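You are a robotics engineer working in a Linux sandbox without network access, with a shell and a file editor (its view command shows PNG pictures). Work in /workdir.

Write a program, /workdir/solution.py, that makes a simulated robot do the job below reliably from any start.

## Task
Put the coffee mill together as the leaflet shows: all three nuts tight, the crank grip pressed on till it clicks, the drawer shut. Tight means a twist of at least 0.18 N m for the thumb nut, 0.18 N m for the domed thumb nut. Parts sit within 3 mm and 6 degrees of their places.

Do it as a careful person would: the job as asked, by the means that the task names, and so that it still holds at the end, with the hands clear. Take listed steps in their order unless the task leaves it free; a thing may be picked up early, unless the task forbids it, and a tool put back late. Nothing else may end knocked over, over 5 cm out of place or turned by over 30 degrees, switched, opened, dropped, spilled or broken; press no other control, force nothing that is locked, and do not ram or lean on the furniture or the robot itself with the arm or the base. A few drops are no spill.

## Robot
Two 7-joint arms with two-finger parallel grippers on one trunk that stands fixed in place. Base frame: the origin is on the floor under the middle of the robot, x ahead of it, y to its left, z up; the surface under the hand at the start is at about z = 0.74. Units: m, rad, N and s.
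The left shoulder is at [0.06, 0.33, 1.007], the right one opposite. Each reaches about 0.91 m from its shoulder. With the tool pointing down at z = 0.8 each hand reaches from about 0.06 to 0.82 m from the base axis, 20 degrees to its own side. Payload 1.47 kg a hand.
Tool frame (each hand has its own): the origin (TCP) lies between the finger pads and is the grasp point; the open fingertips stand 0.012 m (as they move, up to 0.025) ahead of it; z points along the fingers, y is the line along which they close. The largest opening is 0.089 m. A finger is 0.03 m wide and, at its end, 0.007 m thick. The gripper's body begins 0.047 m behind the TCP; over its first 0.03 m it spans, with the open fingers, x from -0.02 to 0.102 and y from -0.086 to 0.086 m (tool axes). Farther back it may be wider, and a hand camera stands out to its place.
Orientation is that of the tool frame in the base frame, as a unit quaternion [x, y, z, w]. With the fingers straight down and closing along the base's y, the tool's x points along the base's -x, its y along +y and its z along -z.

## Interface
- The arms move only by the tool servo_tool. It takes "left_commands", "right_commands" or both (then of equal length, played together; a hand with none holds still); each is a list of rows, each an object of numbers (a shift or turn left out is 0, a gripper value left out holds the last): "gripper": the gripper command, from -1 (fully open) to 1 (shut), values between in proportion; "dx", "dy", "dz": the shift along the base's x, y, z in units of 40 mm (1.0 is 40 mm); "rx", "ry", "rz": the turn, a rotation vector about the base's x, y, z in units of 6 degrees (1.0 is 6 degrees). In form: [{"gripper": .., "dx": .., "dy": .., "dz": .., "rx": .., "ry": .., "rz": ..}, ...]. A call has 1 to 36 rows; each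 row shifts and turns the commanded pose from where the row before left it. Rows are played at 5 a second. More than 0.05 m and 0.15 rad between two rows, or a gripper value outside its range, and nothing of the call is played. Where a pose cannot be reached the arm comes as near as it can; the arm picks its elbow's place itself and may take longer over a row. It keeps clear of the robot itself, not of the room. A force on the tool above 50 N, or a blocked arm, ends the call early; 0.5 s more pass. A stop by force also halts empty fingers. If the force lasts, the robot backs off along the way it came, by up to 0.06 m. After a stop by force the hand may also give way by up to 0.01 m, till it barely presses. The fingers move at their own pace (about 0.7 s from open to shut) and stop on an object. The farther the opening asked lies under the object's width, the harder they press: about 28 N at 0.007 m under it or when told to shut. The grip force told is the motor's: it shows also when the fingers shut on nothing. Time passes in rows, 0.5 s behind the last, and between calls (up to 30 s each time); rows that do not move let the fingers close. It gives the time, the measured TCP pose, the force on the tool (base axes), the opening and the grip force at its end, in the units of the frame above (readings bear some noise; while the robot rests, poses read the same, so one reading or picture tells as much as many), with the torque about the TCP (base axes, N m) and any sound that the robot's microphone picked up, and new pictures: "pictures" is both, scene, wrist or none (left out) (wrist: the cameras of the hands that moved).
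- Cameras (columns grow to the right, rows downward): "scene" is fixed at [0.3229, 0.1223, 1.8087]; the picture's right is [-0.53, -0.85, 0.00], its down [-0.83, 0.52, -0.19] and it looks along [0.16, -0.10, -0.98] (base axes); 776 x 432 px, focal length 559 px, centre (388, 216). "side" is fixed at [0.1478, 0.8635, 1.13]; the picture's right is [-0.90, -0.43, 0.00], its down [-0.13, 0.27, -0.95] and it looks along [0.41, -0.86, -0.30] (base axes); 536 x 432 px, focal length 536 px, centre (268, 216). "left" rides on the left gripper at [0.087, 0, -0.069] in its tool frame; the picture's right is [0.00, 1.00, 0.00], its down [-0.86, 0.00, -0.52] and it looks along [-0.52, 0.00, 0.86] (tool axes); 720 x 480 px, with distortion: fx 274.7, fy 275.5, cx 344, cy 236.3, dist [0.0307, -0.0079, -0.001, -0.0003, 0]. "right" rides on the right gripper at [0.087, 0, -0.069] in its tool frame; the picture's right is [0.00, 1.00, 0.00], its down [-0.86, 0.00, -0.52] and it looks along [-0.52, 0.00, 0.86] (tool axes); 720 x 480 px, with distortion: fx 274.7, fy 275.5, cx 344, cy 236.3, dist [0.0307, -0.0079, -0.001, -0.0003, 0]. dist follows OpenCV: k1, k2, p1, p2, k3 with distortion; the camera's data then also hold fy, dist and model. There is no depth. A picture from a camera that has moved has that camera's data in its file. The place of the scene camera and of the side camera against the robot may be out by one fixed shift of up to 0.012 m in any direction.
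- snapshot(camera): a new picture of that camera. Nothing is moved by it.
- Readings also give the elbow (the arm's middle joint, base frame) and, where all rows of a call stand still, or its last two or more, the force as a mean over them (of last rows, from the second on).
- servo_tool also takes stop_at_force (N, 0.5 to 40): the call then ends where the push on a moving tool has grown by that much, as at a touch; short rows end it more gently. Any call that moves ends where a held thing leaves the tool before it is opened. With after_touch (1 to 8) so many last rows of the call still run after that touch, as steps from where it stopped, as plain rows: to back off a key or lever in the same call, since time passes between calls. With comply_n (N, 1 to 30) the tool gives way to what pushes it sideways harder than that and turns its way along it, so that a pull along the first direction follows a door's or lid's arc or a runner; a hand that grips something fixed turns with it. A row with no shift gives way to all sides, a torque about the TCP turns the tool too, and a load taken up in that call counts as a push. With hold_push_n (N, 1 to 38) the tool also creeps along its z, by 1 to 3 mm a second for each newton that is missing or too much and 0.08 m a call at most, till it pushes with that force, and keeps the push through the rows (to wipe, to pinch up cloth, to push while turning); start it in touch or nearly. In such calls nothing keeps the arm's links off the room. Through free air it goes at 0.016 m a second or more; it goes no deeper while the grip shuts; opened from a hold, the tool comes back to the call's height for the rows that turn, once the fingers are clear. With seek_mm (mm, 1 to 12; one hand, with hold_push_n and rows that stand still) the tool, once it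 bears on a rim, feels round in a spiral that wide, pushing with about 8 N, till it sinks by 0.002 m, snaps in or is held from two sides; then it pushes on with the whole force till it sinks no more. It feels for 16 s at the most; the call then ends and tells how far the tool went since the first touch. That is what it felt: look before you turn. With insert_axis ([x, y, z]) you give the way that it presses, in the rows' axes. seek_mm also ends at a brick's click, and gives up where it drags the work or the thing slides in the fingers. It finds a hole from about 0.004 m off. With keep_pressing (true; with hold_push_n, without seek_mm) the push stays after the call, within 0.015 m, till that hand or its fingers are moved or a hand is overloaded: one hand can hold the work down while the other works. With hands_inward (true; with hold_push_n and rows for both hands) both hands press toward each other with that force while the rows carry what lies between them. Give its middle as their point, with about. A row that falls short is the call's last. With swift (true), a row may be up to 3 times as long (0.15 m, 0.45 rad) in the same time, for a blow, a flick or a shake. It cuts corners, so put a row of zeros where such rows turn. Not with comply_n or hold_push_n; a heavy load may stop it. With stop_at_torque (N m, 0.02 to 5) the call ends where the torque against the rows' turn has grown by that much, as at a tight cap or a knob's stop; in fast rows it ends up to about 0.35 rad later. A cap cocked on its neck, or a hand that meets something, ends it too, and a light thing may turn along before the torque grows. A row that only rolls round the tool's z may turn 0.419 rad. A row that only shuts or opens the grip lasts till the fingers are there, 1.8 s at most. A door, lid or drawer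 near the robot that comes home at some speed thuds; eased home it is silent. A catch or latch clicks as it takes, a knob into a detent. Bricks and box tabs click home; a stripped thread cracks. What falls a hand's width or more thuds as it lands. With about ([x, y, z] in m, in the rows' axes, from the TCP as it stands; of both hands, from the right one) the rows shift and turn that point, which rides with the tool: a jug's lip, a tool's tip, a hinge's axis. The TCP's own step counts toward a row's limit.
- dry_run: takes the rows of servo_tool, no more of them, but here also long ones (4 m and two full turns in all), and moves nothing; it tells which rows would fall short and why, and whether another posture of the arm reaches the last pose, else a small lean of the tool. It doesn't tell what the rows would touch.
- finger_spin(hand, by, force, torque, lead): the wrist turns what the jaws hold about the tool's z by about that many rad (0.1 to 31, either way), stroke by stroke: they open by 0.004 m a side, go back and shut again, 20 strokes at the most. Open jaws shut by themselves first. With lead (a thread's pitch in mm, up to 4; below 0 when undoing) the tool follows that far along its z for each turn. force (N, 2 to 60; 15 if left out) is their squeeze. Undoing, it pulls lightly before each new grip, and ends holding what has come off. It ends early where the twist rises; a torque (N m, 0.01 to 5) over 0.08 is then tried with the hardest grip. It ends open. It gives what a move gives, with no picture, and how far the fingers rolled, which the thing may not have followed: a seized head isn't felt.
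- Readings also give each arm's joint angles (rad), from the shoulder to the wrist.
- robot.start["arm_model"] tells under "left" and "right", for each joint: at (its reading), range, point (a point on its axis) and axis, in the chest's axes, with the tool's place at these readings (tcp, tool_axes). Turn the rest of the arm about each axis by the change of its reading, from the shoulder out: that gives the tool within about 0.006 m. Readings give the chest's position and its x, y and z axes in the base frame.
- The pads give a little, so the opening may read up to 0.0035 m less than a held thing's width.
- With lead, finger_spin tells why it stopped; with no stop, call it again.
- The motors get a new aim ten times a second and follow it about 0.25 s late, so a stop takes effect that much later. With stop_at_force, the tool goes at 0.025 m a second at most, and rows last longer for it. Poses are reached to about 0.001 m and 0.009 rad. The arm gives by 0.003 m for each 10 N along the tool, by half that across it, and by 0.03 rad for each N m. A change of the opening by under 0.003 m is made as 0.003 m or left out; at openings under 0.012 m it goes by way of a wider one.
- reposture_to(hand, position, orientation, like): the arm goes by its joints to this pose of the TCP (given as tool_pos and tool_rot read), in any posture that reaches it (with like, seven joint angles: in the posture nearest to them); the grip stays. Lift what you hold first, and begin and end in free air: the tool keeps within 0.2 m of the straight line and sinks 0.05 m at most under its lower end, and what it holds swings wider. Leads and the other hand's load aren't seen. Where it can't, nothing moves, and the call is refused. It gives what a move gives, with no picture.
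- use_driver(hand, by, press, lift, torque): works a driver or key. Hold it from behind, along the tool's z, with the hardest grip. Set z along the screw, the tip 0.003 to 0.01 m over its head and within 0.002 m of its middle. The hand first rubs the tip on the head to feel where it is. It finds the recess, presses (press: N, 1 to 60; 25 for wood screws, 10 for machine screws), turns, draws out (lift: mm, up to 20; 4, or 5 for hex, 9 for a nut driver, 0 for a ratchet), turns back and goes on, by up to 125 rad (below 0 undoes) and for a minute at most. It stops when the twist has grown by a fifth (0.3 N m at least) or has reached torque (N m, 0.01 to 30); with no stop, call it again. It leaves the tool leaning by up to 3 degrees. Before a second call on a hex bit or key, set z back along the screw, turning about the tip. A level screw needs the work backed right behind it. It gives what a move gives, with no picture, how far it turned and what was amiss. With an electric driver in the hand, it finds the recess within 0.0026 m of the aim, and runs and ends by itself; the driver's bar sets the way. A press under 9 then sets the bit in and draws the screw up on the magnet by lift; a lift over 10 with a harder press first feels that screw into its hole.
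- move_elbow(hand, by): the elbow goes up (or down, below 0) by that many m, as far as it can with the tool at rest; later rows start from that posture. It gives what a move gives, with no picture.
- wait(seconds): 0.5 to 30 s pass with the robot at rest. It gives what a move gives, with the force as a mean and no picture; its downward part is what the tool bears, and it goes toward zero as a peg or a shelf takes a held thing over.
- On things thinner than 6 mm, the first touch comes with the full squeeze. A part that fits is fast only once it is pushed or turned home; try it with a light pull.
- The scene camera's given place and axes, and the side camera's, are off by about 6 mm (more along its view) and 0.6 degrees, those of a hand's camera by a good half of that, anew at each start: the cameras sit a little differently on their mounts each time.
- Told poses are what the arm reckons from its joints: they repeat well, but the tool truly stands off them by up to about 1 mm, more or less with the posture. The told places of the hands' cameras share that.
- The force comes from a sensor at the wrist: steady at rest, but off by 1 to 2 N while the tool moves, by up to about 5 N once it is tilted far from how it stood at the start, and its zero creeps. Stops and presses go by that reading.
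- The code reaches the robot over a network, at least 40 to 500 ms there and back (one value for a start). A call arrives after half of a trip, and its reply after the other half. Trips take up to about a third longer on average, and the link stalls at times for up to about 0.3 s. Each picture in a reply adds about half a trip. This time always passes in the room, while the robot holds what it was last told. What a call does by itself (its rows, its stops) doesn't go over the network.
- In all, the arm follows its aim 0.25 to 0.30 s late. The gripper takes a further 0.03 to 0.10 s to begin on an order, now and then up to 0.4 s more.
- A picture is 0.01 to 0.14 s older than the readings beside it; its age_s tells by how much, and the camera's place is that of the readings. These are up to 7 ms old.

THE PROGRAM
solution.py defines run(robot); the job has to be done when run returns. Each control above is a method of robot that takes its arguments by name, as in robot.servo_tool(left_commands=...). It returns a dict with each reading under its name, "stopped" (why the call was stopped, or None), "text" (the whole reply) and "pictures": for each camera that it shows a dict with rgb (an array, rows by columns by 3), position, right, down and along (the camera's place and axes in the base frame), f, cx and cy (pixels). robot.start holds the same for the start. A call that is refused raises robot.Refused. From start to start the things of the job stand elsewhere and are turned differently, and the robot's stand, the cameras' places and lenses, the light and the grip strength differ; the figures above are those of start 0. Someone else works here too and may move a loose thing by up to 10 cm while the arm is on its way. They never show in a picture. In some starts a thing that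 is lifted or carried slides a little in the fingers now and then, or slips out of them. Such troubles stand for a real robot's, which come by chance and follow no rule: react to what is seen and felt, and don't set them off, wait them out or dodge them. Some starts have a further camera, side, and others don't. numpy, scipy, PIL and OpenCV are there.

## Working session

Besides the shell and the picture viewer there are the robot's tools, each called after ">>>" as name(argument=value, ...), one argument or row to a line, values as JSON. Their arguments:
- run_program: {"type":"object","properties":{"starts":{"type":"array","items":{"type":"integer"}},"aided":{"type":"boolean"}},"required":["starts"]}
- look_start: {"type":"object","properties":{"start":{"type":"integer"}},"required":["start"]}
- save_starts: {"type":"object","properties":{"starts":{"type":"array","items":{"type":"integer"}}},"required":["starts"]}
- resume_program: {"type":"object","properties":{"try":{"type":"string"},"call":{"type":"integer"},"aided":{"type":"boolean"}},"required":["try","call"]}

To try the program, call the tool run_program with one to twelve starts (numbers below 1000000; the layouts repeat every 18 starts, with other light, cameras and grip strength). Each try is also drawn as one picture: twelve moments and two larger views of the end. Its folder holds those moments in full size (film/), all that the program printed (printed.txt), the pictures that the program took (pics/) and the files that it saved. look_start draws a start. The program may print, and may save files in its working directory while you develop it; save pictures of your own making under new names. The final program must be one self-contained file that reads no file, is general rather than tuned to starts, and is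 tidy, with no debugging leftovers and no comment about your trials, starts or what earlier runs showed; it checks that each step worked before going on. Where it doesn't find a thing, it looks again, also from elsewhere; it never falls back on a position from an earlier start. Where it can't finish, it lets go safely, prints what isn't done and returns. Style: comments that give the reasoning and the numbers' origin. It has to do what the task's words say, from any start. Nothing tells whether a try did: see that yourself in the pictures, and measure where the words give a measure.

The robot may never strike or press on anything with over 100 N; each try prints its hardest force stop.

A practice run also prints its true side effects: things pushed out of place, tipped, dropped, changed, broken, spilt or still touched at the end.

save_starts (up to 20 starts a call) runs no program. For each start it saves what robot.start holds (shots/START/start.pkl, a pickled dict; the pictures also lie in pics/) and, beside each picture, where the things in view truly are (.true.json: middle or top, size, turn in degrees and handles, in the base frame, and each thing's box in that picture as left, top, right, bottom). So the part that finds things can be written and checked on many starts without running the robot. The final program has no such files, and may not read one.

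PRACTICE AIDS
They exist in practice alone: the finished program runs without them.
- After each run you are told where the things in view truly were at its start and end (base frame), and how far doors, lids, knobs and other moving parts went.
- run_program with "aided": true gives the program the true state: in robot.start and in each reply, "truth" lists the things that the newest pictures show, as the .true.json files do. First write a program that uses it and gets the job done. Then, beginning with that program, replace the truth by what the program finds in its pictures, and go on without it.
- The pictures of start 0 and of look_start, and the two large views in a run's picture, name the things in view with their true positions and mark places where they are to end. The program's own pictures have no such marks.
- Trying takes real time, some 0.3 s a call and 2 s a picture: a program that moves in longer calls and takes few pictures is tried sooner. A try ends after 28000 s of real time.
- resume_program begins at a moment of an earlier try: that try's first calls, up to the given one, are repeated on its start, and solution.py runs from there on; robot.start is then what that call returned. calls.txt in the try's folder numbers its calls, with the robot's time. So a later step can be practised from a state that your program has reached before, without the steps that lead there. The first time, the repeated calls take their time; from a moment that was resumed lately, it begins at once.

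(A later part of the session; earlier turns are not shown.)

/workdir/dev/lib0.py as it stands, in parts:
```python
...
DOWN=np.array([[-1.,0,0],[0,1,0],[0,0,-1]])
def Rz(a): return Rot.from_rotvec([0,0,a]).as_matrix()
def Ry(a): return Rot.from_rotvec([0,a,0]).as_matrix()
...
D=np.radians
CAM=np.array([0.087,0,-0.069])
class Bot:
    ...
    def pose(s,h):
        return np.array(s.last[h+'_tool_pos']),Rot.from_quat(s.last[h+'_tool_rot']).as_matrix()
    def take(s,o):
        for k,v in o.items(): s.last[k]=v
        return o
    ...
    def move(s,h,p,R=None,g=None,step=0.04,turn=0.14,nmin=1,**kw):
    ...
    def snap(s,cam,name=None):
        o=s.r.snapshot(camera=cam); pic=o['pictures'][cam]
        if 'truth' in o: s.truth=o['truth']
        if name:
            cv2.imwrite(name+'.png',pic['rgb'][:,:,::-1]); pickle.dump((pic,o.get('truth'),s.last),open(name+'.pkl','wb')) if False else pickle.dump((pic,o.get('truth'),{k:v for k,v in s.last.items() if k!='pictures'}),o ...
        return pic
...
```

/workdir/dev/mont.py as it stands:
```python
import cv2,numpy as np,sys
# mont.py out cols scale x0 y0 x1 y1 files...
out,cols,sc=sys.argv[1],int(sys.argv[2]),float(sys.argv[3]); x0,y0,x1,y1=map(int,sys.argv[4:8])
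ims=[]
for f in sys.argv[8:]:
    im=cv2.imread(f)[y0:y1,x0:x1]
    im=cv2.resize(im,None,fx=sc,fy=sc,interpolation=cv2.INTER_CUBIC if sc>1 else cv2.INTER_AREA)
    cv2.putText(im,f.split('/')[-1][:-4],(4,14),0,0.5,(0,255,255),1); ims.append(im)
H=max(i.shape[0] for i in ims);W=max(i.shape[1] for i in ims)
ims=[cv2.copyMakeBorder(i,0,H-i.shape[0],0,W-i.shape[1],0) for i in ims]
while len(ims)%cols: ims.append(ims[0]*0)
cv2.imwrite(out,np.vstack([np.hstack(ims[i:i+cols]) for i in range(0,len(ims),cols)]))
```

```bash
cd /workdir/runs/005_start3; python3 ../../dev/mont.py ../../view/a.png 3 0.7 0 0 720 480 cal0.png cal1.png cal3.png cal4.png cal5.png cal6.png g-1.png g0.4.png g1.png; cat > ../../dev/cam.py <<'E'
import numpy as np, cv2, pickle
from scipy.spatial.transform import Rotation as Rot
class View:
    def __init__(s,pic,fix=np.zeros(6)):
        s.pic=pic; s.rgb=pic['rgb']
        M=np.column_stack([pic['right'],pic['down'],pic['along']]); u,_,vt=np.linalg.svd(M); s.R0=u@vt; s.p0=np.array(pic['position'],float)
        s.K=np.array([[pic['f'],0,pic['cx']],[0,pic.get('fy',pic['f']),pic['cy']],[0,0,1.]]); s.dist=np.array(pic.get('dist',np.zeros(5)),float)
        s.fix(fix)
    def fix(s,f):
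        s.p=s.p0+s.R0@f[:3]; s.R=s.R0@Rot.from_rotvec(f[3:]).as_matrix()
    def proj(s,X):
        c=(np.asarray(X)-s.p)@s.R; x=c[...,0]/c[...,2]; y=c[...,1]/c[...,2]
        k1,k2,p1,p2,k3=s.dist; r2=x*x+y*y; d=1+r2*(k1+r2*(k2+r2*k3))
        return np.stack([s.K[0,0]*(x*d+2*p1*x*y+p2*(r2+2*x*x))+s.K[0,2], s.K[1,1]*(y*d+p1*(r2+2*y*y)+2*p2*x*y)+s.K[1,2]],-1)
    def norm(s,uv):
        n=cv2.undistortPoints(np.asarray(uv,float).reshape(-1,1,2),s.K,s.dist).reshape(-1,2); return np.c_[n,np.ones(len(n))]
    def rays(s,uv): return s.norm(uv)@s.R.T
    def plane(s,uv,z):
        r=s.rays(uv); return s.p+r*((z-s.p[2])/r[:,2])[:,None]
def load(f,fix=np.zeros(6)):
    pic,tr,last=pickle.load(open(f,'rb')); v=View(pic,fix); v.truth=tr; v.last=last; return v
E
cat > ../../dev/ba.py <<'E'
import sys; sys.path.insert(0,'/workdir/dev')
from cam import *
from scipy.optimize import least_squares
def matches(V):
    sift=cv2.SIFT_create(contrastThreshold=0.01); F=[]
    for v in V:
        g=cv2.cvtColor(v.rgb,cv2.COLOR_RGB2GRAY); k,d=sift.detectAndCompute(g,None); F.append((np.array([q.pt for q in k])-0.25,d))
    M=[]
    for i in range(len(V)):
        for j in range(i):
            m=[a for a,b in cv2.BFMatcher().knnMatch(F[i][1],F[j][1],2) if a.distance<0.75*b.distance]
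            a=F[i][0][[q.queryIdx for q in m]]; b=F[j][0][[q.trainIdx for q in m]]
            A=V[i].plane(a,0.74);B=V[j].plane(b,0.74); ok=(np.linalg.norm(A-B,axis=1)<0.02)&(a[:,1]<285)&(b[:,1]<285)
            if ok.sum()>8: M.append((i,j,V[i].norm(a[ok]),V[j].norm(b[ok])))
    return M
if __name__=='__main__':
    V=[load(f'cal{k}.pkl') for k in range(10)]
    M=matches(V); print([(i,j,len(a)) for i,j,a,b in M])
    def pl(v,n,z): r=n@v.R.T; return (v.p+r*((z-v.p[2])/r[:,2])[:,None])[:,:2]
    def res(x):
        for v in V: v.fix(x[:6])
        return np.concatenate([(pl(V[i],a,x[6])-pl(V[j],b,x[6])).ravel() for i,j,a,b in M])*1000
    r=least_squares(res,np.r_[np.zeros(6),0.74],loss='cauchy',f_scale=0.7,x_scale=1e-3); print(r.x[:3]*1000,np.degrees(r.x[3:6]),r.x[6],np.median(abs(r.fun)))
    res(r.x)
    for i,j,a,b in M: d=(pl(V[i],a,r.x[6])-pl(V[j],b,r.x[6]))*1000; print(i,j,len(a),np.round(np.median(d,0),2),np.round(np.median(abs(d-np.median(d,0)),0),2))
E
python3 ../../dev/ba.py
```

```text
[(1, 0, 38), (2, 0, 205), (2, 1, 12), (3, 0, 36), (3, 1, 35), (3, 2, 12), (4, 0, 27), (4, 1, 111), (4, 3, 48), (5, 1, 80), (5, 3, 28), (5, 4, 75), (6, 0, 9), (6, 1, 151), (6, 3, 17), (6, 4, 76), (6, 5, 97), (7, 0, 14), (7, 1, 58), (7, 3, 40), (7, 4, 54), (7, 5, 104), (7, 6, 39), (8, 0, 40), (8, 1, 57), (8, 2, 14), (8, 3, 26), (8, 4, 55), (8, 5, 47), (8, 6, 43), (8, 7, 43), (9, 0, 46), (9, 1, 81), (9, 2, 18), (9, 3, 25), (9, 4, 63), (9, 5, 39), (9, 6, 38), (9, 7, 42), (9, 8, 59)]
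[-1.51184388 -2.49651897 -7.87909491] [-0.28868367  0.17424178  0.7614379 ] 0.7409497565915402 0.8776951775316677
1 0 38 [-0.11 -0.39] [0.22 0.7 ]
2 0 205 [-0.45 -0.59] [0.34 0.74]
2 1 12 [-0.62 -0.9 ] [0.17 0.98]
3 0 36 [-0.41  0.25] [0.37 0.78]
3 1 35 [-0.2   0.33] [0.37 1.67]
3 2 12 [-0.11  0.1 ] [0.58 0.39]
4 0 27 [-0.1   0.27] [0.42 1.26]
4 1 111 [0.22 0.65] [0.48 1.12]
4 3 48 [ 0.14 -0.06] [0.44 1.15]
5 1 80 [ 0.15 -0.54] [0.49 1.08]
5 3 28 [0.23 0.35] [0.73 1.81]
5 4 75 [-0.11 -0.41] [0.32 1.03]
6 0 9 [-0.27 -0.26] [1.29 0.74]
6 1 151 [ 0.39 -0.3 ] [0.51 1.15]
6 3 17 [ 0.87 -0.13] [0.53 1.01]
6 4 76 [-0.2  -0.97] [0.7  1.59]
6 5 97 [-0.05  0.36] [0.88 0.92]
7 0 14 [ 0.14 -0.41] [0.45 0.74]
7 1 58 [ 0.3  -0.64] [0.52 0.94]
7 3 40 [ 0.51 -0.3 ] [0.23 0.84]
7 4 54 [ 0.04 -0.49] [0.33 0.78]
7 5 104 [ 0.28 -0.7 ] [0.37 0.89]
7 6 39 [ 0.1  -0.43] [0.81 1.18]
8 0 40 [-0.31  0.18] [0.99 0.96]
8 1 57 [ 0.87 -0.48] [1.32 1.78]
8 2 14 [0.42 0.33] [0.19 0.59]
8 3 26 [-0.61  2.93] [1.27 2.86]
8 4 55 [ 0.85 -0.37] [0.87 1.44]
8 5 47 [1.2 0.8] [1.16 1.48]
8 6 43 [ 1.82 -0.16] [1.1  1.74]
8 7 43 [1.17 1.41] [0.96 0.92]
9 0 46 [-0.09 -0.14] [0.44 0.63]
9 1 81 [0.49 0.16] [0.98 0.99]
9 2 18 [0.7  0.02] [0.37 0.53]
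9 3 25 [ 0.37 -0.54] [0.22 0.93]
9 4 63 [ 0.73 -0.08] [0.88 0.76]
9 5 39 [1.1  1.04] [1.33 2.09]
9 6 38 [2.93 0.95] [2.42 1.42]
9 7 42 [0.08 0.15] [0.38 1.44]
9 8 59 [0.57 0.51] [0.72 1.59]
```

View /workdir/view/a.png

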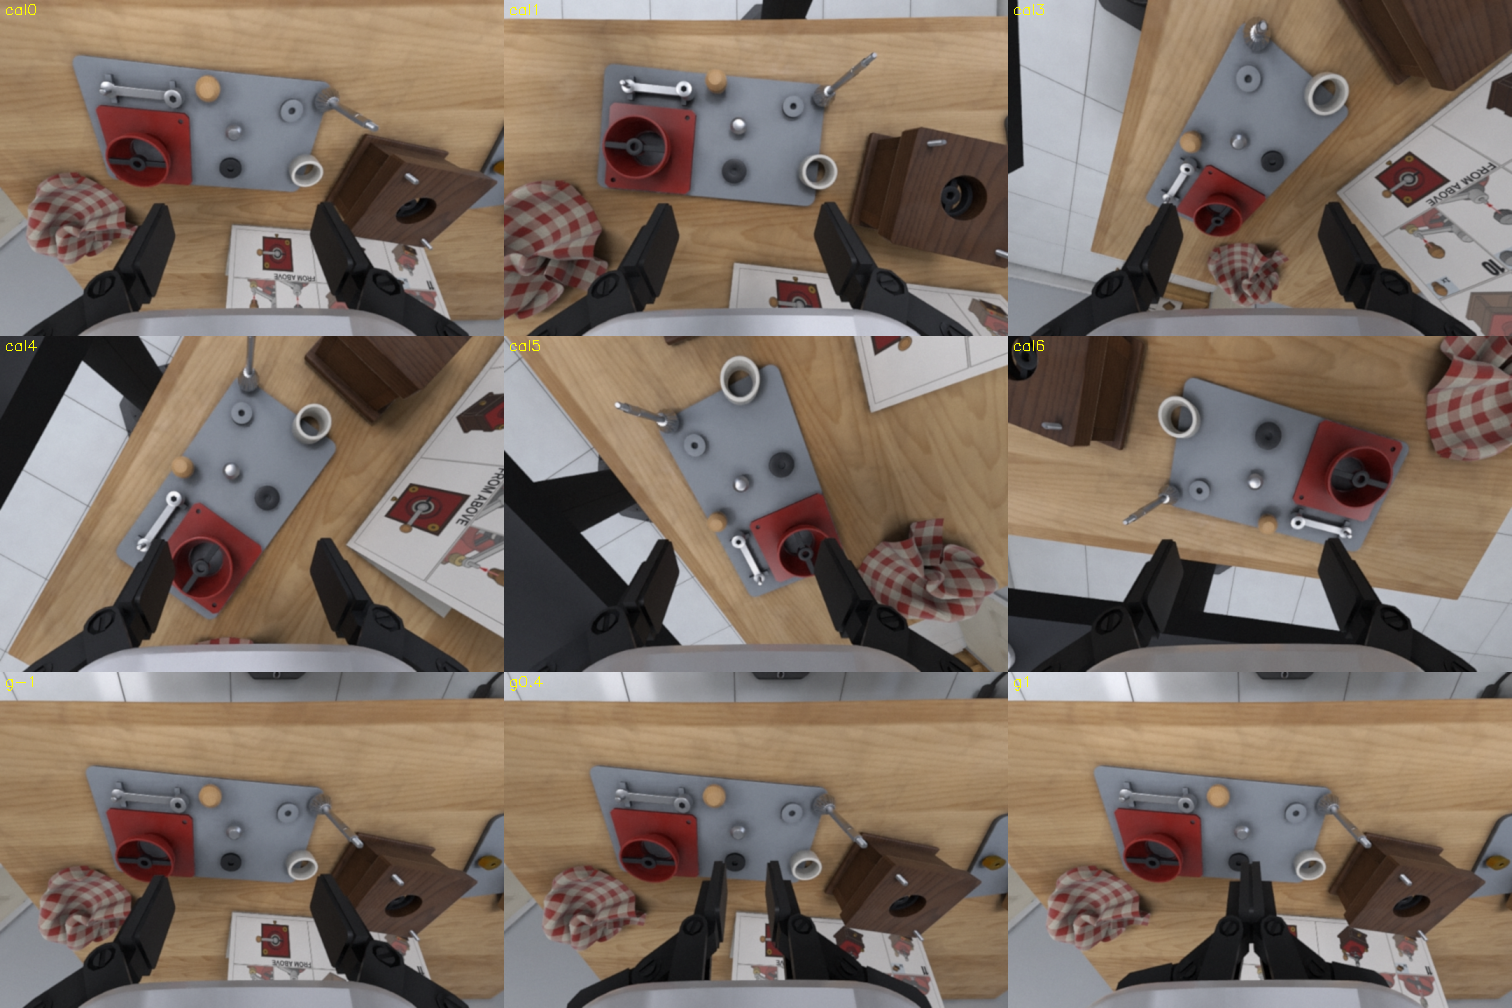

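```bash
cd /workdir/runs/005_start3; cat > ../../dev/ba2.py <<'E'
import sys; sys.path.insert(0,'/workdir/dev')
from cam import *
from scipy.optimize import least_squares
X0,Y0,S=0.25,-0.7,0.001; NX,NY=700,1400
def ortho(v,z=0.74):
    g=np.stack(np.meshgrid(X0+S*np.arange(NX),Y0+S*np.arange(NY),[z],indexing='ij'),-1)[:,:,0]
    c=(g-v.p)@v.R; uv=v.proj(g).astype(np.float32)
    ok=(c[...,2]>0.05)&(abs(c[...,0]/c[...,2])<1.5)&(abs(c[...,1]/c[...,2])<1)&(uv[...,0]>2)&(uv[...,0]<717)&(uv[...,1]>2)&(uv[...,1]<285)
    im=cv2.remap(v.rgb,uv[...,0],uv[...,1],cv2.INTER_CUBIC)
    return im,ok
def pairs(V):
    O=[]
    for v in V:
        im,ok=ortho(v); f=im.astype(np.float32)+4; g=np.log(f.sum(2)); hp=cv2.GaussianBlur(g,(0,0),1.0)-cv2.GaussianBlur(g,(0,0),5)
        rb=np.log(f[...,0]/f[...,2]); rg=np.log(f[...,0]/f[...,1]); wood=ok&(rb>0.3)&(rg<0.4)&(f.sum(2)>200)
        O.append((hp,cv2.erode(wood.astype(np.uint8),np.ones((45,45)))))
    M=[]
    for i in range(len(V)):
        for j in range(i):
            A=[];B=[]
            for x in range(40,NX-40,25):
                for y in range(40,NY-40,25):
                    if O[i][1][x,y] and O[j][1][x,y]:
                        r=cv2.matchTemplate(O[j][0][x-28:x+29,y-28:y+29],O[i][0][x-20:x+21,y-20:y+21],cv2.TM_CCOEFF_NORMED)
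                        a,b=np.unravel_index(r.argmax(),r.shape)
                        if r.max()>0.75 and 0<a<16 and 0<b<16:
                            H=np.array([[r[a+1,b]+r[a-1,b]-2*r[a,b],(r[a+1,b+1]+r[a-1,b-1]-r[a+1,b-1]-r[a-1,b+1])/4],[0,r[a,b+1]+r[a,b-1]-2*r[a,b]]]);H[1,0]=H[0,1]
                            if np.linalg.eigvalsh(H).max()>-0.008: continue
                            d=np.array([a-8,b-8])-np.linalg.solve(H,[(r[a+1,b]-r[a-1,b])/2,(r[a,b+1]-r[a,b-1])/2])
                            A.append([X0+S*x,Y0+S*y,0.74]);B.append([X0+S*(x+d[0]),Y0+S*(y+d[1]),0.74])
            if len(A)>3: M.append((i,j,V[i].proj(np.array(A)),V[j].proj(np.array(B))))
    return M
if __name__=='__main__':
    V=[load(f'cal{k}.pkl',np.r_[-0.0015,-0.0025,-0.007,np.radians([-.29,.17,.76])]) for k in range(10)]
    M=pairs(V); print([(i,j,len(a)) for i,j,a,b in M]); K0=V[0].K.copy(); d0=V[0].dist.copy()
    for intr,per in((0,0),(1,0),(0,1),(1,1)):
        def res(x):
            for k,v in enumerate(V):
                v.fix(x[:6]+per*x[12+6*k:18+6*k]); v.K=K0.copy(); v.dist=d0.copy()
                if intr: v.K[0,0]*=1+x[7];v.K[1,1]*=1+x[8];v.K[0,2]+=x[9]*275;v.K[1,2]+=x[10]*275; v.dist[0]+=x[11]
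            return np.r_[np.concatenate([(V[i].plane(a,x[6])-V[j].plane(b,x[6]))[:,:2].ravel() for i,j,a,b in M])*1000,x[12:]*np.tile([1000,1000,1000,500,500,500],10)*0.5]
        x0=np.r_[-0.0015,-0.0025,-0.007,np.radians([-.29,.17,.76]),0.74,np.zeros(65)]
        r=least_squares(res,x0,loss='cauchy',f_scale=0.5,x_scale=1e-3,max_nfev=15); x=r.x
        print(intr,per,np.round(x[:3]*1000,2),np.round(np.degrees(x[3:6]),3),x[6],np.round(x[7:12],4),np.median(abs(r.fun)))
        if per: print(np.round(x[12:].reshape(-1,6)*[1000,1000,1000,57,57,57],2))
E
time python3 ../../dev/ba2.py
```

```text
[(1, 0, 33), (2, 0, 41), (2, 1, 29), (3, 0, 7), (3, 1, 8), (3, 2, 5), (4, 0, 6), (4, 1, 13), (4, 2, 4), (4, 3, 19), (5, 0, 8), (5, 1, 10), (5, 2, 6), (5, 3, 13), (5, 4, 14), (6, 0, 25), (6, 1, 35), (6, 2, 22), (6, 5, 14), (7, 0, 5), (7, 1, 6), (7, 2, 5), (7, 3, 14), (7, 4, 12), (7, 5, 19), (8, 1, 5), (8, 6, 5), (9, 0, 13), (9, 1, 11), (9, 2, 12), (9, 3, 5), (9, 4, 7), (9, 5, 26), (9, 6, 13), (9, 7, 8)]
0 0 [-1.   -2.35 -7.8 ] [-0.288  0.165  0.574] 0.7401906092228094 [ 1.8641  1.5339 -6.948  -0.1361  6.161 ] 0.24901713489658417
1 0 [-1.42 -3.75 -8.43] [-0.145  0.132  0.622] 0.7399023953247461 [ 0.0044  0.006  -0.0021 -0.0064  0.0026] 0.19982610766239306
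0 1 [ -0.42 -26.95 155.46] [-0.204  0.161  0.647] 0.7420306658918668 [0.0005 0.0085 0.0037 0.0028 0.0029] 0.05478062226435543
[[ 4.000e-02 -1.200e-01 -4.000e-02 -1.000e-02 -5.000e-02 -2.000e-02]
 [ 4.500e-01  2.600e-01 -5.000e-02 -4.000e-02  2.000e-02 -0.000e+00]
 [-9.500e-01  5.100e-01 -1.900e-01 -4.000e-02  3.000e-02 -1.000e-02]
 [-3.000e-02  1.000e-02  1.400e-01 -0.000e+00 -2.000e-02  3.000e-02]
 [ 1.800e-01 -6.200e-01 -2.900e-01  4.000e-02  5.000e-02  2.000e-02]
 [-4.700e-01  1.160e+00  8.000e-01  1.000e-02 -1.000e-02  5.000e-02]
 [ 3.300e-01  2.000e-02 -6.000e-02  4.000e-02  1.000e-02 -7.000e-02]
 [ 4.200e-01 -9.400e-01 -4.319e+01 -0.000e+00 -1.000e-02 -1.000e-02]
 [ 1.400e-01 -2.300e-01 -4.316e+01  1.000e-02  1.000e-02 -1.000e-02]
 [-4.800e-01  3.000e-02  2.900e-01 -0.000e+00 -4.000e-02  2.000e-02]]
1 1 [ -0.8  -23.65 131.63] [-0.191  0.163  0.608] 0.741865263671877 [ 0.0063  0.0063 -0.0018 -0.0013  0.003 ] 0.05424993166192049
[[ 7.000e-02 -1.400e-01 -3.000e-02 -1.000e-02 -3.000e-02 -1.000e-02]
 [ 3.600e-01  2.600e-01 -2.000e-02  2.000e-02  4.000e-02  0.000e+00]
 [-7.800e-01  5.200e-01 -1.200e-01 -2.000e-02  4.000e-02  1.000e-02]
 [ 6.000e-02 -1.000e-02  1.200e-01 -0.000e+00 -4.000e-02  1.000e-02]
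 [ 8.000e-02 -5.800e-01 -2.800e-01  5.000e-02  4.000e-02  1.000e-02]
 [-4.000e-01  8.500e-01  6.200e-01 -5.000e-02 -2.000e-02  4.000e-02]
 [ 2.600e-01 -1.000e-02 -4.000e-02  3.000e-02  0.000e+00 -7.000e-02]
 [ 3.700e-01 -8.900e-01 -3.706e+01 -1.000e-02 -0.000e+00 -2.000e-02]
 [ 8.000e-02 -1.200e-01 -3.719e+01  0.000e+00  1.000e-02 -0.000e+00]
 [-3.000e-01 -4.000e-02  2.100e-01 -1.000e-02 -3.000e-02  2.000e-02]]
real	0m5.903s
user	0m9.088s
sys	0m0.348s
```

```bash
cd /workdir; cat >> dev/lib0.py <<'E'
def both(b,poses):
    rows={h:b.rows(h,*pr) for h,pr in poses.items()}; n=max(map(len,rows.values()))
    rows={h+'_commands':b.rows(h,*pr,nmin=n) for h,pr in poses.items()}
    return b.take(b.r.servo_tool(**rows))
def campose(c,yaw,tilt):
    R=Rz(D(yaw))@Ry(D(tilt))@DOWN
    return np.array(c)-R@CAM,R
E
cat > dev/e1.py <<'E'
import time
def run(robot):
    b=Bot(robot); t0=time.time()
    T={}
    def upd():
        for t in b.truth or []:
            if 'size' in t: T[(t['name'],tuple(t['centre']))]=t
    upd()
    for k,(x,yr,yl,z,yaw,tilt) in enumerate([(0.42,-0.16,0.36,1.06,0,0),(0.50,-0.12,0.32,1.05,0,31),(0.56,-0.30,0.50,1.05,90,0),(0.58,-0.10,0.32,1.05,178,31),(0.72,-0.14,0.36,1.07,178,0)]):
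        both(b,{'right':campose([x,yr,z],-yaw,tilt),'left':campose([x,yl,z],yaw,tilt)})
        for h in('right','left'): b.snap(h,f's{k}_{h}'); upd(); print(h,b.last[h+'_joint angles'],b.last[h+'_tool_pos'])
    SH={'right':np.array([0.06,-0.33]),'left':np.array([0.06,0.33])}
    for h,sg in(('right',-1),('left',1)):
        names=['burr spindle','ring burr','red hopper','thrust washer','crank','domed thumb nut','crank grip'] if h=='right' else ['thumb nut','white bush','grounds drawer','coffee mill body']
        b.move(h,b.pose(h)[0],Rz(D(sg*90))@DOWN)
        for (n,c),t in sorted(T.items(),key=lambda kv:kv[0][1][1]*-sg):
            if n not in names: continue
            c=np.array(c); d=c[:2]-SH[h]; az=np.degrees(np.arctan2(d[1],d[0]))
            far=np.linalg.norm(d)>0.62
            yaw=az+sg*(135 if far else 80)
            for j,back in enumerate((0.0,0.11)):
                R=Rz(D(yaw))@Ry(D(20 if far and j==0 else 0))@DOWN
                cam=np.array([c[0],c[1],0.975+(0.03 if 'body' in n or 'spindle' in n else 0)])+Rz(D(yaw))@np.array([-back,0,0])
                b.move(h,cam-R@CAM,R); b.snap(h,f"c_{n.replace(' ','_')}_{int(c[1]*1000)}_{j}")
        b.move(h,[0.4,sg*0.35,1.0],Rz(D(sg*90))@DOWN)
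    pickle.dump(list(T.values()),open('truth.pkl','wb'))
    print(time.time()-t0)
E
cat dev/lib0.py dev/e1.py > solution.py
```

```text
(no output)
```

>>> run_program(
  starts=[0,1,2,4],
  aided=true,
)

```text
start 0: the program ran to its end; ended at 69 s after 67 calls; force stops 0; side effects: none; picture: runs/006_start0/film.png
truly, at the start (base frame, m): coffee mill body middle [0.597, 0.098, 0.791], turned 82.0 degrees; burr spindle middle [0.447, -0.031, 0.808], turned -178.0 degrees; ring burr middle [0.642, -0.049, 0.758], turned 78.0 degrees; red hopper middle [0.568, -0.275, 0.772], turned -90.0 degrees; white bush middle [0.61, 0.423, 0.754], turned 25.0 degrees; thrust washer middle [0.425, -0.2, 0.744], turned -95.0 degrees; crank middle [0.468, -0.23, 0.765], turned 92.0 degrees; grounds drawer middle [0.49, 0.403, 0.772], turned 159.0 degrees; thumb nut middle [0.636, 0.311, 0.756], turned -63.0 degrees; thumb nut middle [0.591, 0.246, 0.756], turned -65.0 degrees; domed thumb nut middle [0.446, -0.125, 0.759], turned 116.0 degrees; crank grip middle [0.509, -0.112, 0.765], turned 163.0 degrees; grey drying board middle [0.54, -0.185, 0.748], turned -90.0 degrees; grey drying board middle [0.57, 0.34, 0.744], turned -90.0 degrees
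truly, at the end (base frame, m): coffee mill body middle [0.597, 0.098, 0.791], turned 82.0 degrees; burr spindle middle [0.447, -0.031, 0.808], turned -178.0 degrees; ring burr middle [0.642, -0.049, 0.758], turned 78.0 degrees; red hopper middle [0.568, -0.275, 0.772], turned -90.0 degrees; white bush middle [0.61, 0.423, 0.754], turned 25.0 degrees; thrust washer middle [0.425, -0.2, 0.744], turned -95.0 degrees; crank middle [0.468, -0.23, 0.765], turned 92.0 degrees; grounds drawer middle [0.49, 0.403, 0.772], turned 159.0 degrees; thumb nut middle [0.636, 0.311, 0.756], turned -63.0 degrees; thumb nut middle [0.591, 0.246, 0.756], turned -65.0 degrees; domed thumb nut middle [0.446, -0.125, 0.759], turned 116.0 degrees; crank grip middle [0.509, -0.112, 0.765], turned 163.0 degrees; grey drying board middle [0.57, 0.34, 0.744], turned -90.0 degrees; grey drying board middle [0.54, -0.185, 0.748], turned -90.0 degrees; red napkin middle [0.708, -0.471, 0.761], its own corners [[0.713, -0.452, 0.741], [0.804, -0.495, 0.742], [0.772, -0.39, 0.741], [0.607, -0.434, 0.741]], 33% lying open
t to [ 0.4318 -0.1069  0.906 ] err [-0.6 -0.1 -1.2] [0.  0.  0.1] F [0.1, 0.3, 0.1] T [-0.04, 0.01, 0.0] w 0.0889 t 31.9
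right to [ 0.56   -0.1825  0.906 ] err [-0.3  0.5 -0.1] [0.1 0.2 0.1] F [0.0, 0.4, 0.0] T [-0.08, 0.0, -0.01] w 0.0889 t 34.3
right to [ 0.4955 -0.0934  0.906 ] err [ 1.  -0.6  0. ] [-0.  -0.3 -0.3] F [-0.1, 0.2, 0.0] T [-0.04, -0.01, 0.0] w 0.0889 t 36.4
right to [ 0.6228 -0.1039  0.8804] err [-0.8  0.5  0.2] [0.2 0.2 0.3] F [-0.1, 0.3, 0.1] T [-0.07, -0.02, -0.01] w 0.0889 t 39.5
right to [ 0.6496 -0.0273  0.906 ] err [-0.4  0.2 -1.1] [-0.3 -0.1 -0.1] F [-0.1, 0.0, 0.1] T [-0.01, -0.01, 0.0] w 0.0889 t 41.1
right to [ 0.5113 -0.0896  0.936 ] err [0.2 0.6 1.9] [0.2 0.3 0.1] F [0.1, 0.4, 0.2] T [-0.05, 0.01, 0.01] w 0.0889 t 43.7
right to [ 0.43   -0.0155  0.936 ] err [-0.3  0.1 -0.3] [-0.3 -0.1 -0.1] F [-0.2, 0.4, 0.1] T [-0.04, -0.02, 0.0] w 0.0889 t 45.1
right to [ 0.4  -0.35  1.  ] err [-0.1 -0.6  0.2] [ 0.4 -0.2 -0.1] F [-0.3, 0.1, 0.0] T [-0.04, -0.02, 0.0] w 0.0889 t 47.8
left to [0.6324 0.3628 1.0015] err [ 0.4  0.2 -0.2] [0. 0. 0.] F [0.1, 0.1, 0.1] T [-0.01, 0.0, 0.01] w 0.0889 t 50.8
left to [0.6106 0.51   0.906 ] err [ 0.4 -0.2 -0.2] [-0.4 -0.2 -0.2] F [-0.2, -0.1, 0.3] T [0.02, -0.04, 0.02] w 0.0889 t 52.4
left to [0.6098 0.4    0.906 ] err [0.1 0.4 0.4] [0.3 0.3 0.2] F [0.0, 0.0, 0.1] T [0.0, 0.0, 0.0] w 0.0889 t 54.6
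left to [0.4906 0.49   0.906 ] err [ 0.2 -0.1  0.3] [-0.  -0.3 -0.1] F [0.2, -0.5, 0.0] T [0.07, 0.03, 0.01] w 0.0889 t 56.1
left to [0.4899 0.38   0.906 ] err [-0.3  0.8 -0.2] [ 0.2 -0.2  0. ] F [0.6, 0.1, -0.1] T [-0.02, 0.1, 0.0] w 0.0889 t 57.5
left to [0.6539 0.3961 0.906 ] err [ 0.8 -0.4 -0.3] [-0.1  0.3  0.1] F [0.1, 0.0, 0.2] T [0.01, 0.02, 0.0] w 0.0889 t 59.4
left to [0.6313 0.2885 0.906 ] err [-0.4  0.1  0.4] [ 0.   0.  -0.3] F [0.1, -0.2, 0.1] T [0.02, 0.02, 0.0] w 0.0889 t 60.8
left to [0.6193 0.3283 0.906 ] err [-0.   0.1 -0.6] [-0.2  0.   0.2] F [0.2, 0.1, -0.2] T [-0.01, 0.03, 0.01] w 0.0889 t 62.0
left to [0.5835 0.2243 0.906 ] err [0.1 0.3 0.9] [-0.1 -0.1 -0.1] F [0.1, 0.0, 0.4] T [0.01, 0.02, 0.01] w 0.0889 t 63.4
left to [0.6448 0.1707 0.936 ] err [-0.  -0.5 -0.9] [ 0.2  0.3 -0.1] F [0.6, -0.1, 0.1] T [0.02, 0.08, 0.01] w 0.0889 t 64.8
left to [0.5844 0.0788 0.936 ] err [-0.3  0.   0.1] [0.3 0.  0.1] F [0.3, -0.3, 0.2] T [0.05, 0.03, 0.0] w 0.0889 t 66.3
left to [0.4  0.35 1.  ] err [-0.1 -0.1 -0.5] [-0.2 -0.5  0.2] F [0.4, -0.4, 0.2] T [0.07, 0.05, -0.01] w 0.0889 t 68.9
67.38015246391296

start 1: the program ran to its end; ended at 73 s after 67 calls; force stops 0; side effects: none; picture: runs/006_start1/film.png
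truly, at the start (base frame, m): coffee mill body middle [0.638, 0.201, 0.791], turned -88.0 degrees; burr spindle middle [0.515, 0.064, 0.808], turned 31.0 degrees; ring burr middle [0.621, 0.024, 0.76], turned 170.0 degrees; red hopper middle [0.618, -0.175, 0.772], turned -90.0 degrees; white bush middle [0.529, 0.438, 0.75], turned 108.0 degrees; thrust washer middle [0.65, -0.056, 0.752], turned 96.0 degrees; crank middle [0.483, -0.156, 0.753], turned 88.0 degrees; grounds drawer middle [0.692, 0.53, 0.772], turned -46.0 degrees; thumb nut middle [0.568, 0.543, 0.756], turned 102.0 degrees; thumb nut middle [0.66, 0.32, 0.748], turned -27.0 degrees; domed thumb nut middle [0.473, 0.001, 0.751], turned 63.0 degrees; crank grip middle [0.709, -0.069, 0.757], turned -76.0 degrees; grey drying board middle [0.59, -0.085, 0.748], turned -90.0 degrees; grey drying board middle [0.629, 0.468, 0.744], turned -84.0 degrees
truly, at the end (base frame, m): coffee mill body middle [0.638, 0.201, 0.791], turned -88.0 degrees; burr spindle middle [0.515, 0.064, 0.808], turned 31.0 degrees; ring burr middle [0.621, 0.024, 0.76], turned 170.0 degrees; red hopper middle [0.618, -0.175, 0.772], turned -90.0 degrees; white bush middle [0.529, 0.438, 0.75], turned 108.0 degrees; thrust washer middle [0.65, -0.056, 0.752], turned 96.0 degrees; crank middle [0.483, -0.156, 0.753], turned 88.0 degrees; grounds drawer middle [0.692, 0.53, 0.772], turned -46.0 degrees; thumb nut middle [0.568, 0.543, 0.756], turned 102.0 degrees; thumb nut middle [0.66, 0.32, 0.748], turned -27.0 degrees; domed thumb nut middle [0.473, 0.001, 0.751], turned 63.0 degrees; crank grip middle [0.709, -0.069, 0.757], turned -76.0 degrees; grey drying board middle [0.629, 0.468, 0.744], turned -84.0 degrees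; grey drying board middle [0.59, -0.085, 0.748], turned -90.0 degrees; red napkin middle [0.758, -0.371, 0.761], its own corners [[0.763, -0.352, 0.741], [0.854, -0.395, 0.742], [0.821, -0.29, 0.741], [0.657, -0.334, 0.741]], 33% lying open
6579 -0.0344  0.906 ] err [ 0.4 -0.3 -0.5] [-0.3  0.2 -0.3] F [0.3, 0.1, 0.0] T [-0.01, 0.02, 0.0] w 0.0888 t 33.1
right to [ 0.5384 -0.0564  0.906 ] err [0.2 0.7 0.6] [ 0.2 -0.2  0.3] F [0.5, 0.2, -0.3] T [-0.01, 0.08, -0.01] w 0.0888 t 35.7
right to [0.4557 0.0162 0.906 ] err [-0.8  0.3  0.5] [-0.1  0.1  0.1] F [-0.3, 1.0, -0.1] T [-0.1, -0.02, 0.02] w 0.0888 t 37.2
right to [ 0.6082 -0.0327  0.8804] err [ 0.2 -1.  -0.2] [ 0.3  0.2 -0.1] F [-1.0, 0.1, 0.0] T [-0.02, -0.1, -0.04] w 0.0888 t 39.9
right to [0.6261 0.0464 0.906 ] err [ 0.1 -0.3 -0.2] [-0.4 -0.3 -0.1] F [0.2, -0.2, 0.0] T [0.03, 0.01, 0.0] w 0.0888 t 41.4
right to [0.5825 0.0091 0.936 ] err [0.1 0.5 0.2] [-0.1  0.1 -0. ] F [0.1, 0.3, 0.3] T [-0.02, 0.01, 0.0] w 0.0888 t 43.9
right to [0.4972 0.0785 0.936 ] err [0.5 0.4 0.2] [-0.   0.3  0.1] F [0.0, 0.1, 0.3] T [-0.01, 0.0, 0.0] w 0.0888 t 46.1
right to [ 0.4  -0.35  1.  ] err [ 0.1  1.  -0.3] [-0.2  0.2 -0. ] F [0.1, -0.3, 0.0] T [0.04, 0.01, 0.0] w 0.0888 t 50.1
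left to [0.633  0.3637 1.0015] err [ 0.2 -0.8 -0.4] [0.1 0.2 0. ] F [0.0, -0.2, 0.1] T [0.03, -0.01, 0.0] w 0.0888 t 53.8
left to [0.5488 0.6279 0.906 ] err [ 1.3 -0.1  0.1] [-0.2  0.1  0.2] F [0.6, -0.1, 0.4] T [0.01, 0.07, 0.0] w 0.0888 t 56.0
left to [0.5731 0.5206 0.906 ] err [-1.2  0.9 -0.7] [0.3 0.  0.3] F [-0.5, 0.2, -0.2] T [-0.02, -0.07, 0.01] w 0.0888 t 57.4
left to [0.6404 0.5568 0.8804] err [ 1.2 -1.1  0.8] [ 0.1 -0.2 -0.3] F [-0.1, 0.0, -0.1] T [0.0, -0.04, 0.02] w 0.0888 t 59.7
left to [0.7124 0.5194 0.906 ] err [-1.   0.9 -0.8] [ 0.   0.  -0.1] F [0.1, -0.2, 0.7] T [0.03, 0.01, -0.01] w 0.0888 t 61.1
left to [0.5245 0.5249 0.906 ] err [-0.2 -0.9  0. ] [-0.2 -0.2  0. ] F [0.0, -0.2, -0.2] T [0.05, 0.0, 0.01] w 0.0888 t 63.6
left to [0.5302 0.415  0.906 ] err [0.3 0.7 0.3] [-0.   0.2  0.1] F [0.1, -0.4, 0.1] T [0.06, 0.02, 0.0] w 0.0888 t 65.0
left to [0.6765 0.4054 0.906 ] err [ 0.5 -0.2  0. ] [ 0.1  0.1 -0.1] F [0.0, -0.1, -0.1] T [0.03, -0.01, 0.0] w 0.0888 t 66.6
left to [0.6556 0.2974 0.906 ] err [-0.   0.8  0.1] [ 0.1 -0.2  0.1] F [-0.3, 0.1, -0.1] T [-0.01, -0.04, 0.0] w 0.0888 t 67.9
left to [0.6714 0.2813 0.936 ] err [-0.1 -0.4 -0.9] [ 0.1  0.3 -0.2] F [0.2, 0.2, 0.0] T [-0.02, 0.03, 0.01] w 0.0888 t 69.3
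left to [0.6292 0.1798 0.936 ] err [-0.1 -0.2  0.8] [-0.1 -0.3 -0. ] F [0.2, 0.4, 0.0] T [-0.06, 0.02, 0.0] w 0.0888 t 70.7
left to [0.4  0.35 1.  ] err [-0.1  0.2 -0.6] [-0.4  0.1  0.1] F [0.0, -0.2, 0.2] T [0.04, 0.01, 0.01] w 0.0888 t 73.2
66.72882771492004

start 2: the program ran to its end; ended at 76 s after 67 calls; force stops 0; side effects: none; picture: runs/006_start2/film.png
truly, at the start (base frame, m): coffee mill body middle [0.66, 0.114, 0.791], turned 108.0 degrees; burr spindle middle [0.546, -0.011, 0.8], turned 163.0 degrees; ring burr middle [0.695, -0.031, 0.76], turned 13.0 degrees; red hopper middle [0.683, -0.284, 0.772], turned -91.0 degrees; white bush middle [0.747, 0.336, 0.754], turned -97.0 degrees; thrust washer middle [0.742, -0.146, 0.752], turned 116.0 degrees; crank middle [0.549, -0.136, 0.754], turned 95.0 degrees; grounds drawer middle [0.601, 0.403, 0.772], turned 104.0 degrees; thumb nut middle [0.75, 0.378, 0.756], turned 80.0 degrees; thumb nut middle [0.609, 0.301, 0.756], turned 164.0 degrees; domed thumb nut middle [0.523, -0.258, 0.751], turned -114.0 degrees; crank grip middle [0.655, -0.172, 0.765], turned 170.0 degrees; grey drying board middle [0.656, -0.193, 0.748], turned -91.0 degrees
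truly, at the end (base frame, m): coffee mill body middle [0.66, 0.114, 0.791], turned 108.0 degrees; burr spindle middle [0.546, -0.011, 0.8], turned 163.0 degrees; ring burr middle [0.695, -0.031, 0.76], turned 13.0 degrees; red hopper middle [0.683, -0.284, 0.772], turned -91.0 degrees; white bush middle [0.747, 0.336, 0.754], turned -97.0 degrees; thrust washer middle [0.742, -0.146, 0.752], turned 116.0 degrees; crank middle [0.549, -0.136, 0.754], turned 95.0 degrees; grounds drawer middle [0.601, 0.403, 0.772], turned 104.0 degrees; thumb nut middle [0.75, 0.378, 0.756], turned 80.0 degrees; thumb nut middle [0.609, 0.301, 0.756], turned 164.0 degrees; domed thumb nut middle [0.523, -0.258, 0.751], turned -114.0 degrees; crank grip middle [0.655, -0.172, 0.765], turned 170.0 degrees; grey drying board middle [0.68, 0.349, 0.744], turned -90.0 degrees; grey drying board middle [0.656, -0.193, 0.748], turned -91.0 degrees
 -3.6] [ 2.1 -0.9  0.1] F [0.4, 1.3, 0.5] T [-0.17, 0.08, 0.0] w 0.0889 t 35.4
right to [ 0.5946 -0.2101  0.906 ] err [ 0.9 -0.4  0.3] [ 0.1 -0.1 -0. ] F [0.1, 0.2, 0.2] T [-0.03, 0.02, 0.0] w 0.0889 t 37.8
right to [ 0.5369 -0.1164  0.906 ] err [-0.5 -0.4  0. ] [ 0.   0.  -0.2] F [0.2, -0.5, -0.2] T [0.06, 0.02, 0.0] w 0.0889 t 39.1
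right to [ 0.6753 -0.0857  0.8804] err [ 0.8  0.5 -0.4] [-0.   0.2  0.2] F [-0.4, 0.4, -0.5] T [-0.01, -0.06, 0.0] w 0.0889 t 41.2
right to [ 0.7028 -0.0094  0.906 ] err [-2.3 -5.8 -1.7] [ 1.4 -0.7 -0. ] F [-0.1, 0.3, -0.1] T [-0.04, -0.01, 0.0] w 0.0889 t 42.9
right to [ 0.6056 -0.0743  0.936 ] err [-0.6  0.  -0.1] [ 0.1 -0.   0.3] F [0.2, -0.1, 0.0] T [0.01, 0.02, 0.0] w 0.0889 t 45.3
right to [0.5302 0.0057 0.936 ] err [ 0.1 -0.5 -0.2] [-0.2 -0.1 -0.5] F [0.1, 0.0, -0.3] T [-0.01, 0.01, -0.01] w 0.0889 t 46.6
right to [ 0.4  -0.35  1.  ] err [-0.2  0.8 -0.2] [ 0.1 -0.2 -0. ] F [-0.1, 0.2, -0.3] T [-0.03, -0.01, 0.0] w 0.0889 t 49.3
left to [0.633  0.3632 1.0007] err [0.  0.1 0.1] [-0.3 -0.2  0. ] F [-0.2, -0.1, -0.1] T [0.01, -0.01, 0.0] w 0.0889 t 52.2
left to [0.6045 0.4899 0.906 ] err [-0.  -0.6 -0.5] [0.2 0.1 0. ] F [-0.4, -0.1, 0.1] T [0.01, -0.07, 0.01] w 0.0889 t 53.9
left to [0.6001 0.38   0.906 ] err [0.3 1.5 0.4] [ 0.2 -0.   0. ] F [-0.3, -0.2, -0.1] T [0.03, -0.04, 0.0] w 0.0889 t 56.0
left to [0.7061 0.4162 0.8804] err [-1.4 -1.4 -0.4] [ 0.2 -0.2 -0.1] F [-0.5, -0.1, -0.6] T [0.0, -0.08, 0.02] w 0.0889 t 58.9
left to [0.7674 0.3629 0.906 ] err [-0.9 -0.1 -1.5] [-0.2  0.2 -0.2] F [-0.3, 0.4, -0.1] T [-0.06, -0.05, 0.01] w 0.0889 t 60.6
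left to [0.7055 0.3768 0.8804] err [3.  0.3 2.8] [ 0.  -0.1  0.1] F [-0.1, 0.0, -0.1] T [0.0, -0.01, 0.02] w 0.0889 t 63.0
left to [0.7634 0.3199 0.906 ] err [-0.5  0.2 -0.3] [-0.1  0.1  0.4] F [-0.2, 0.1, 0.0] T [-0.03, -0.03, 0.0] w 0.0889 t 64.7
left to [0.6286 0.3858 0.906 ] err [-0.5 -0.3 -0.5] [-0.3 -0.2 -0.5] F [-0.4, 0.0, 0.0] T [-0.01, -0.07, 0.0] w 0.0889 t 67.1
left to [0.6038 0.2786 0.906 ] err [-0.1  0.2  0.2] [0.1 0.1 0.1] F [-0.4, 0.3, -0.1] T [-0.04, -0.07, 0.01] w 0.0889 t 68.4
left to [0.6352 0.1666 0.9104] err [ 1.  -0.2 -0.8] [ 0.   0.2 -0.1] F [-0.2, -0.3, -0.2] T [0.02, -0.02, 0.01] w 0.0889 t 70.5
left to [0.6698 0.0932 0.936 ] err [-0.5  1.1  0.6] [ 0.  -0.2  0.1] F [-0.1, 0.0, -0.1] T [-0.01, -0.02, 0.01] w 0.0889 t 72.6
left to [0.4  0.35 1.  ] err [ 0.4 -0.8  0.4] [ 0.2 -0.   0.2] F [-0.4, 0.2, 0.1] T [-0.03, -0.06, 0.0] w 0.0889 t 76.1
68.53442072868347

start 4: the program ran to its end; ended at 86 s after 67 calls; force stops 0; side effects: none; picture: runs/006_start4/film.png
truly, at the start (base frame, m): coffee mill body middle [0.741, 0.214, 0.791], turned -114.0 degrees; burr spindle middle [0.583, 0.04, 0.8], turned 6.0 degrees; ring burr middle [0.714, 0.015, 0.76], turned 13.0 degrees; red hopper middle [0.721, -0.183, 0.772], turned -90.0 degrees; white bush middle [0.616, 0.343, 0.754], turned -126.0 degrees; thrust washer middle [0.799, -0.041, 0.749], turned 141.0 degrees; crank middle [0.561, -0.114, 0.754], turned 161.0 degrees; grounds drawer middle [0.761, 0.514, 0.772], turned -158.0 degrees; thumb nut middle [0.627, 0.487, 0.756], turned 152.0 degrees; thumb nut middle [0.668, 0.34, 0.756], turned -159.0 degrees; domed thumb nut middle [0.61, -0.02, 0.759], turned 76.0 degrees; crank grip middle [0.685, -0.08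, 0.765], turned 75.0 degrees; grey drying board middle [0.693, -0.093, 0.748], turned -90.0 degrees; grey drying board middle [0.7, 0.438, 0.744], turned -88.0 degrees
truly, at the end (base frame, m): coffee mill body middle [0.741, 0.214, 0.791], turned -114.0 degrees; burr spindle middle [0.583, 0.04, 0.8], turned 6.0 degrees; ring burr middle [0.714, 0.015, 0.76], turned 13.0 degrees; red hopper middle [0.721, -0.183, 0.772], turned -90.0 degrees; white bush middle [0.616, 0.343, 0.754], turned -126.0 degrees; thrust washer middle [0.799, -0.041, 0.749], turned 141.0 degrees; crank middle [0.561, -0.114, 0.754], turned 161.0 degrees; grounds drawer middle [0.761, 0.514, 0.772], turned -158.0 degrees; thumb nut middle [0.627, 0.487, 0.756], turned 152.0 degrees; thumb nut middle [0.668, 0.34, 0.756], turned -159.0 degrees; domed thumb nut middle [0.61, -0.02, 0.759], turned 76.0 degrees; crank grip middle [0.685, -0.08, 0.765], turned 75.0 degrees; grey drying board middle [0.7, 0.438, 0.744], turned -88.0 degrees
-62.1 -20.4] [15.5 -6.9 -0. ] F [-0.5, -0.2, 0.3] T [0.01, -0.07, -0.02] w 0.0888 t 37.0
right to [ 0.5944 -0.076   0.8804] err [-0.1 -0.4 -1. ] [-0.2 -0.1 -0.3] F [-0.4, -0.1, 0.1] T [0.02, -0.05, -0.01] w 0.0888 t 40.3
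right to [0.6162 0.0022 0.906 ] err [-0.4 -0.3  1.2] [-0.1  0.3  0.1] F [0.0, 0.1, 0.1] T [-0.03, 0.0, 0.0] w 0.0888 t 42.9
right to [ 0.6968 -0.0406  0.8804] err [-0.3  1.1  1.5] [ 0.2 -0.1  0.2] F [-0.3, 0.3, 0.8] T [-0.05, -0.02, -0.03] w 0.0888 t 44.8
right to [0.7208 0.037  0.906 ] err [ -9.  -30.2 -11.1] [ 7.3 -2.4 -0.2] F [-0.5, 0.4, -0.2] T [-0.03, -0.06, -0.01] w 0.0888 t 46.6
right to [ 0.5732 -0.0173  0.9104] err [0.4 0.9 0.6] [-0.1  0.1  0. ] F [-0.2, 0.0, -0.1] T [0.0, -0.03, -0.01] w 0.0888 t 49.6
right to [0.5869 0.0627 0.936 ] err [-0.6 -0.1 -0.9] [-0.1  0.2  0.1] F [0.0, 0.1, -0.5] T [-0.04, 0.02, -0.01] w 0.0888 t 51.6
right to [ 0.4  -0.35  1.  ] err [-0.2  0.5 -0.2] [ 0.2 -0.5 -0. ] F [-0.4, 0.0, 0.1] T [-0.01, -0.04, 0.0] w 0.0888 t 55.3
left to [0.6328 0.3641 1.0014] err [-0.4 -0.9 -0.7] [-0.1  0.1 -0.1] F [0.1, -0.1, -0.6] T [0.0, 0.01, 0.0] w 0.0888 t 58.3
left to [0.7108 0.5433 0.8804] err [0.7 0.8 0.9] [-0.3  0.3  0.1] F [0.2, 0.1, -0.3] T [-0.04, 0.0, -0.02] w 0.0888 t 60.9
left to [0.7809 0.5024 0.906 ] err [-18.7   9.1  -6.6] [-2.3 -4.4 -0.1] F [0.0, -0.2, -0.1] T [0.01, -0.01, 0.0] w 0.0888 t 63.1
left to [0.6187 0.5736 0.906 ] err [ 0.2 -0.4  0. ] [-0.   0.2 -0.2] F [0.1, 0.2, 0.0] T [-0.03, 0.0, -0.01] w 0.0888 t 65.9
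left to [0.6292 0.4641 0.906 ] err [-0.6  2.1 -0.4] [0.2 0.  0. ] F [0.2, -0.1, 0.1] T [0.01, 0.02, 0.0] w 0.0888 t 68.5
left to [0.6291 0.429  0.906 ] err [ 0.7 -1.   0.7] [0.  0.  0.2] F [0.1, 0.1, 0.0] T [-0.01, 0.02, -0.01] w 0.0888 t 71.0
left to [0.6125 0.3203 0.906 ] err [-0.5 -0.5  0. ] [-0.1 -0.1  0.1] F [0.1, 0.0, 0.1] T [-0.01, 0.01, 0.0] w 0.0888 t 73.0
left to [0.6817 0.4259 0.906 ] err [ 0.4  0.1 -0.6] [-0.1  0.1  0.1] F [0.1, 0.5, -0.2] T [-0.07, 0.02, -0.01] w 0.0888 t 75.1
left to [0.6644 0.3173 0.906 ] err [-0.3  1.9  0.5] [ 0.2 -0.  -0. ] F [0.8, 0.8, -0.1] T [-0.08, 0.09, -0.01] w 0.0888 t 77.0
left to [0.7074 0.2614 0.9104] err [ 0.3 -1.7  0.1] [-0.1  0.1 -0.3] F [0.0, -0.1, 0.0] T [-0.01, 0.0, 0.0] w 0.0888 t 79.7
left to [0.7543 0.1952 0.936 ] err [-3.   3.4 -0.9] [-1.1 -0.9  0.1] F [0.0, -0.1, 0.1] T [0.01, -0.01, 0.0] w 0.0888 t 82.4
left to [0.4  0.35 1.  ] err [-0.7 -1.  -0.6] [-0.2 -0.5 -0.2] F [-0.4, 0.0, 0.0] T [-0.02, -0.04, 0.01] w 0.0888 t 85.8
75.4607424736023
```

```bash
cd /workdir; tail -qn1 runs/00[6-9]*/printed.txt; ls -ld --time-style=full-iso runs/00[6-9]*/truth.pkl; df -h /workdir; du -sh runs
```

```text
67.38015246391296
66.72882771492004
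68.53442072868347
75.4607424736023
-rw-r--r-- 1 agent agent 1948 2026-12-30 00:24:50.570144021 +0000 runs/006_start0/truth.pkl
-rw-r--r-- 1 agent agent 1948 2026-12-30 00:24:49.839404528 +0000 runs/006_start1/truth.pkl
-rw-r--r-- 1 agent agent 1948 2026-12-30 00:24:51.706939414 +0000 runs/006_start2/truth.pkl
-rw-r--r-- 1 agent agent 1948 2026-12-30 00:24:58.938510596 +0000 runs/006_start4/truth.pkl
Filesystem      Size  Used Avail Use% Mounted on
/dev/vda        252G  1.9G   80G   3% /
393M	runs
```

```bash
cd /workdir; cat >> dev/lib0.py <<'E'
def print(*a):
    with open('log.txt','a') as f: f.write(' '.join(map(str,a))+'\n')
E
cat dev/lib0.py dev/e1.py > solution.py
```

```text
(no output)
```

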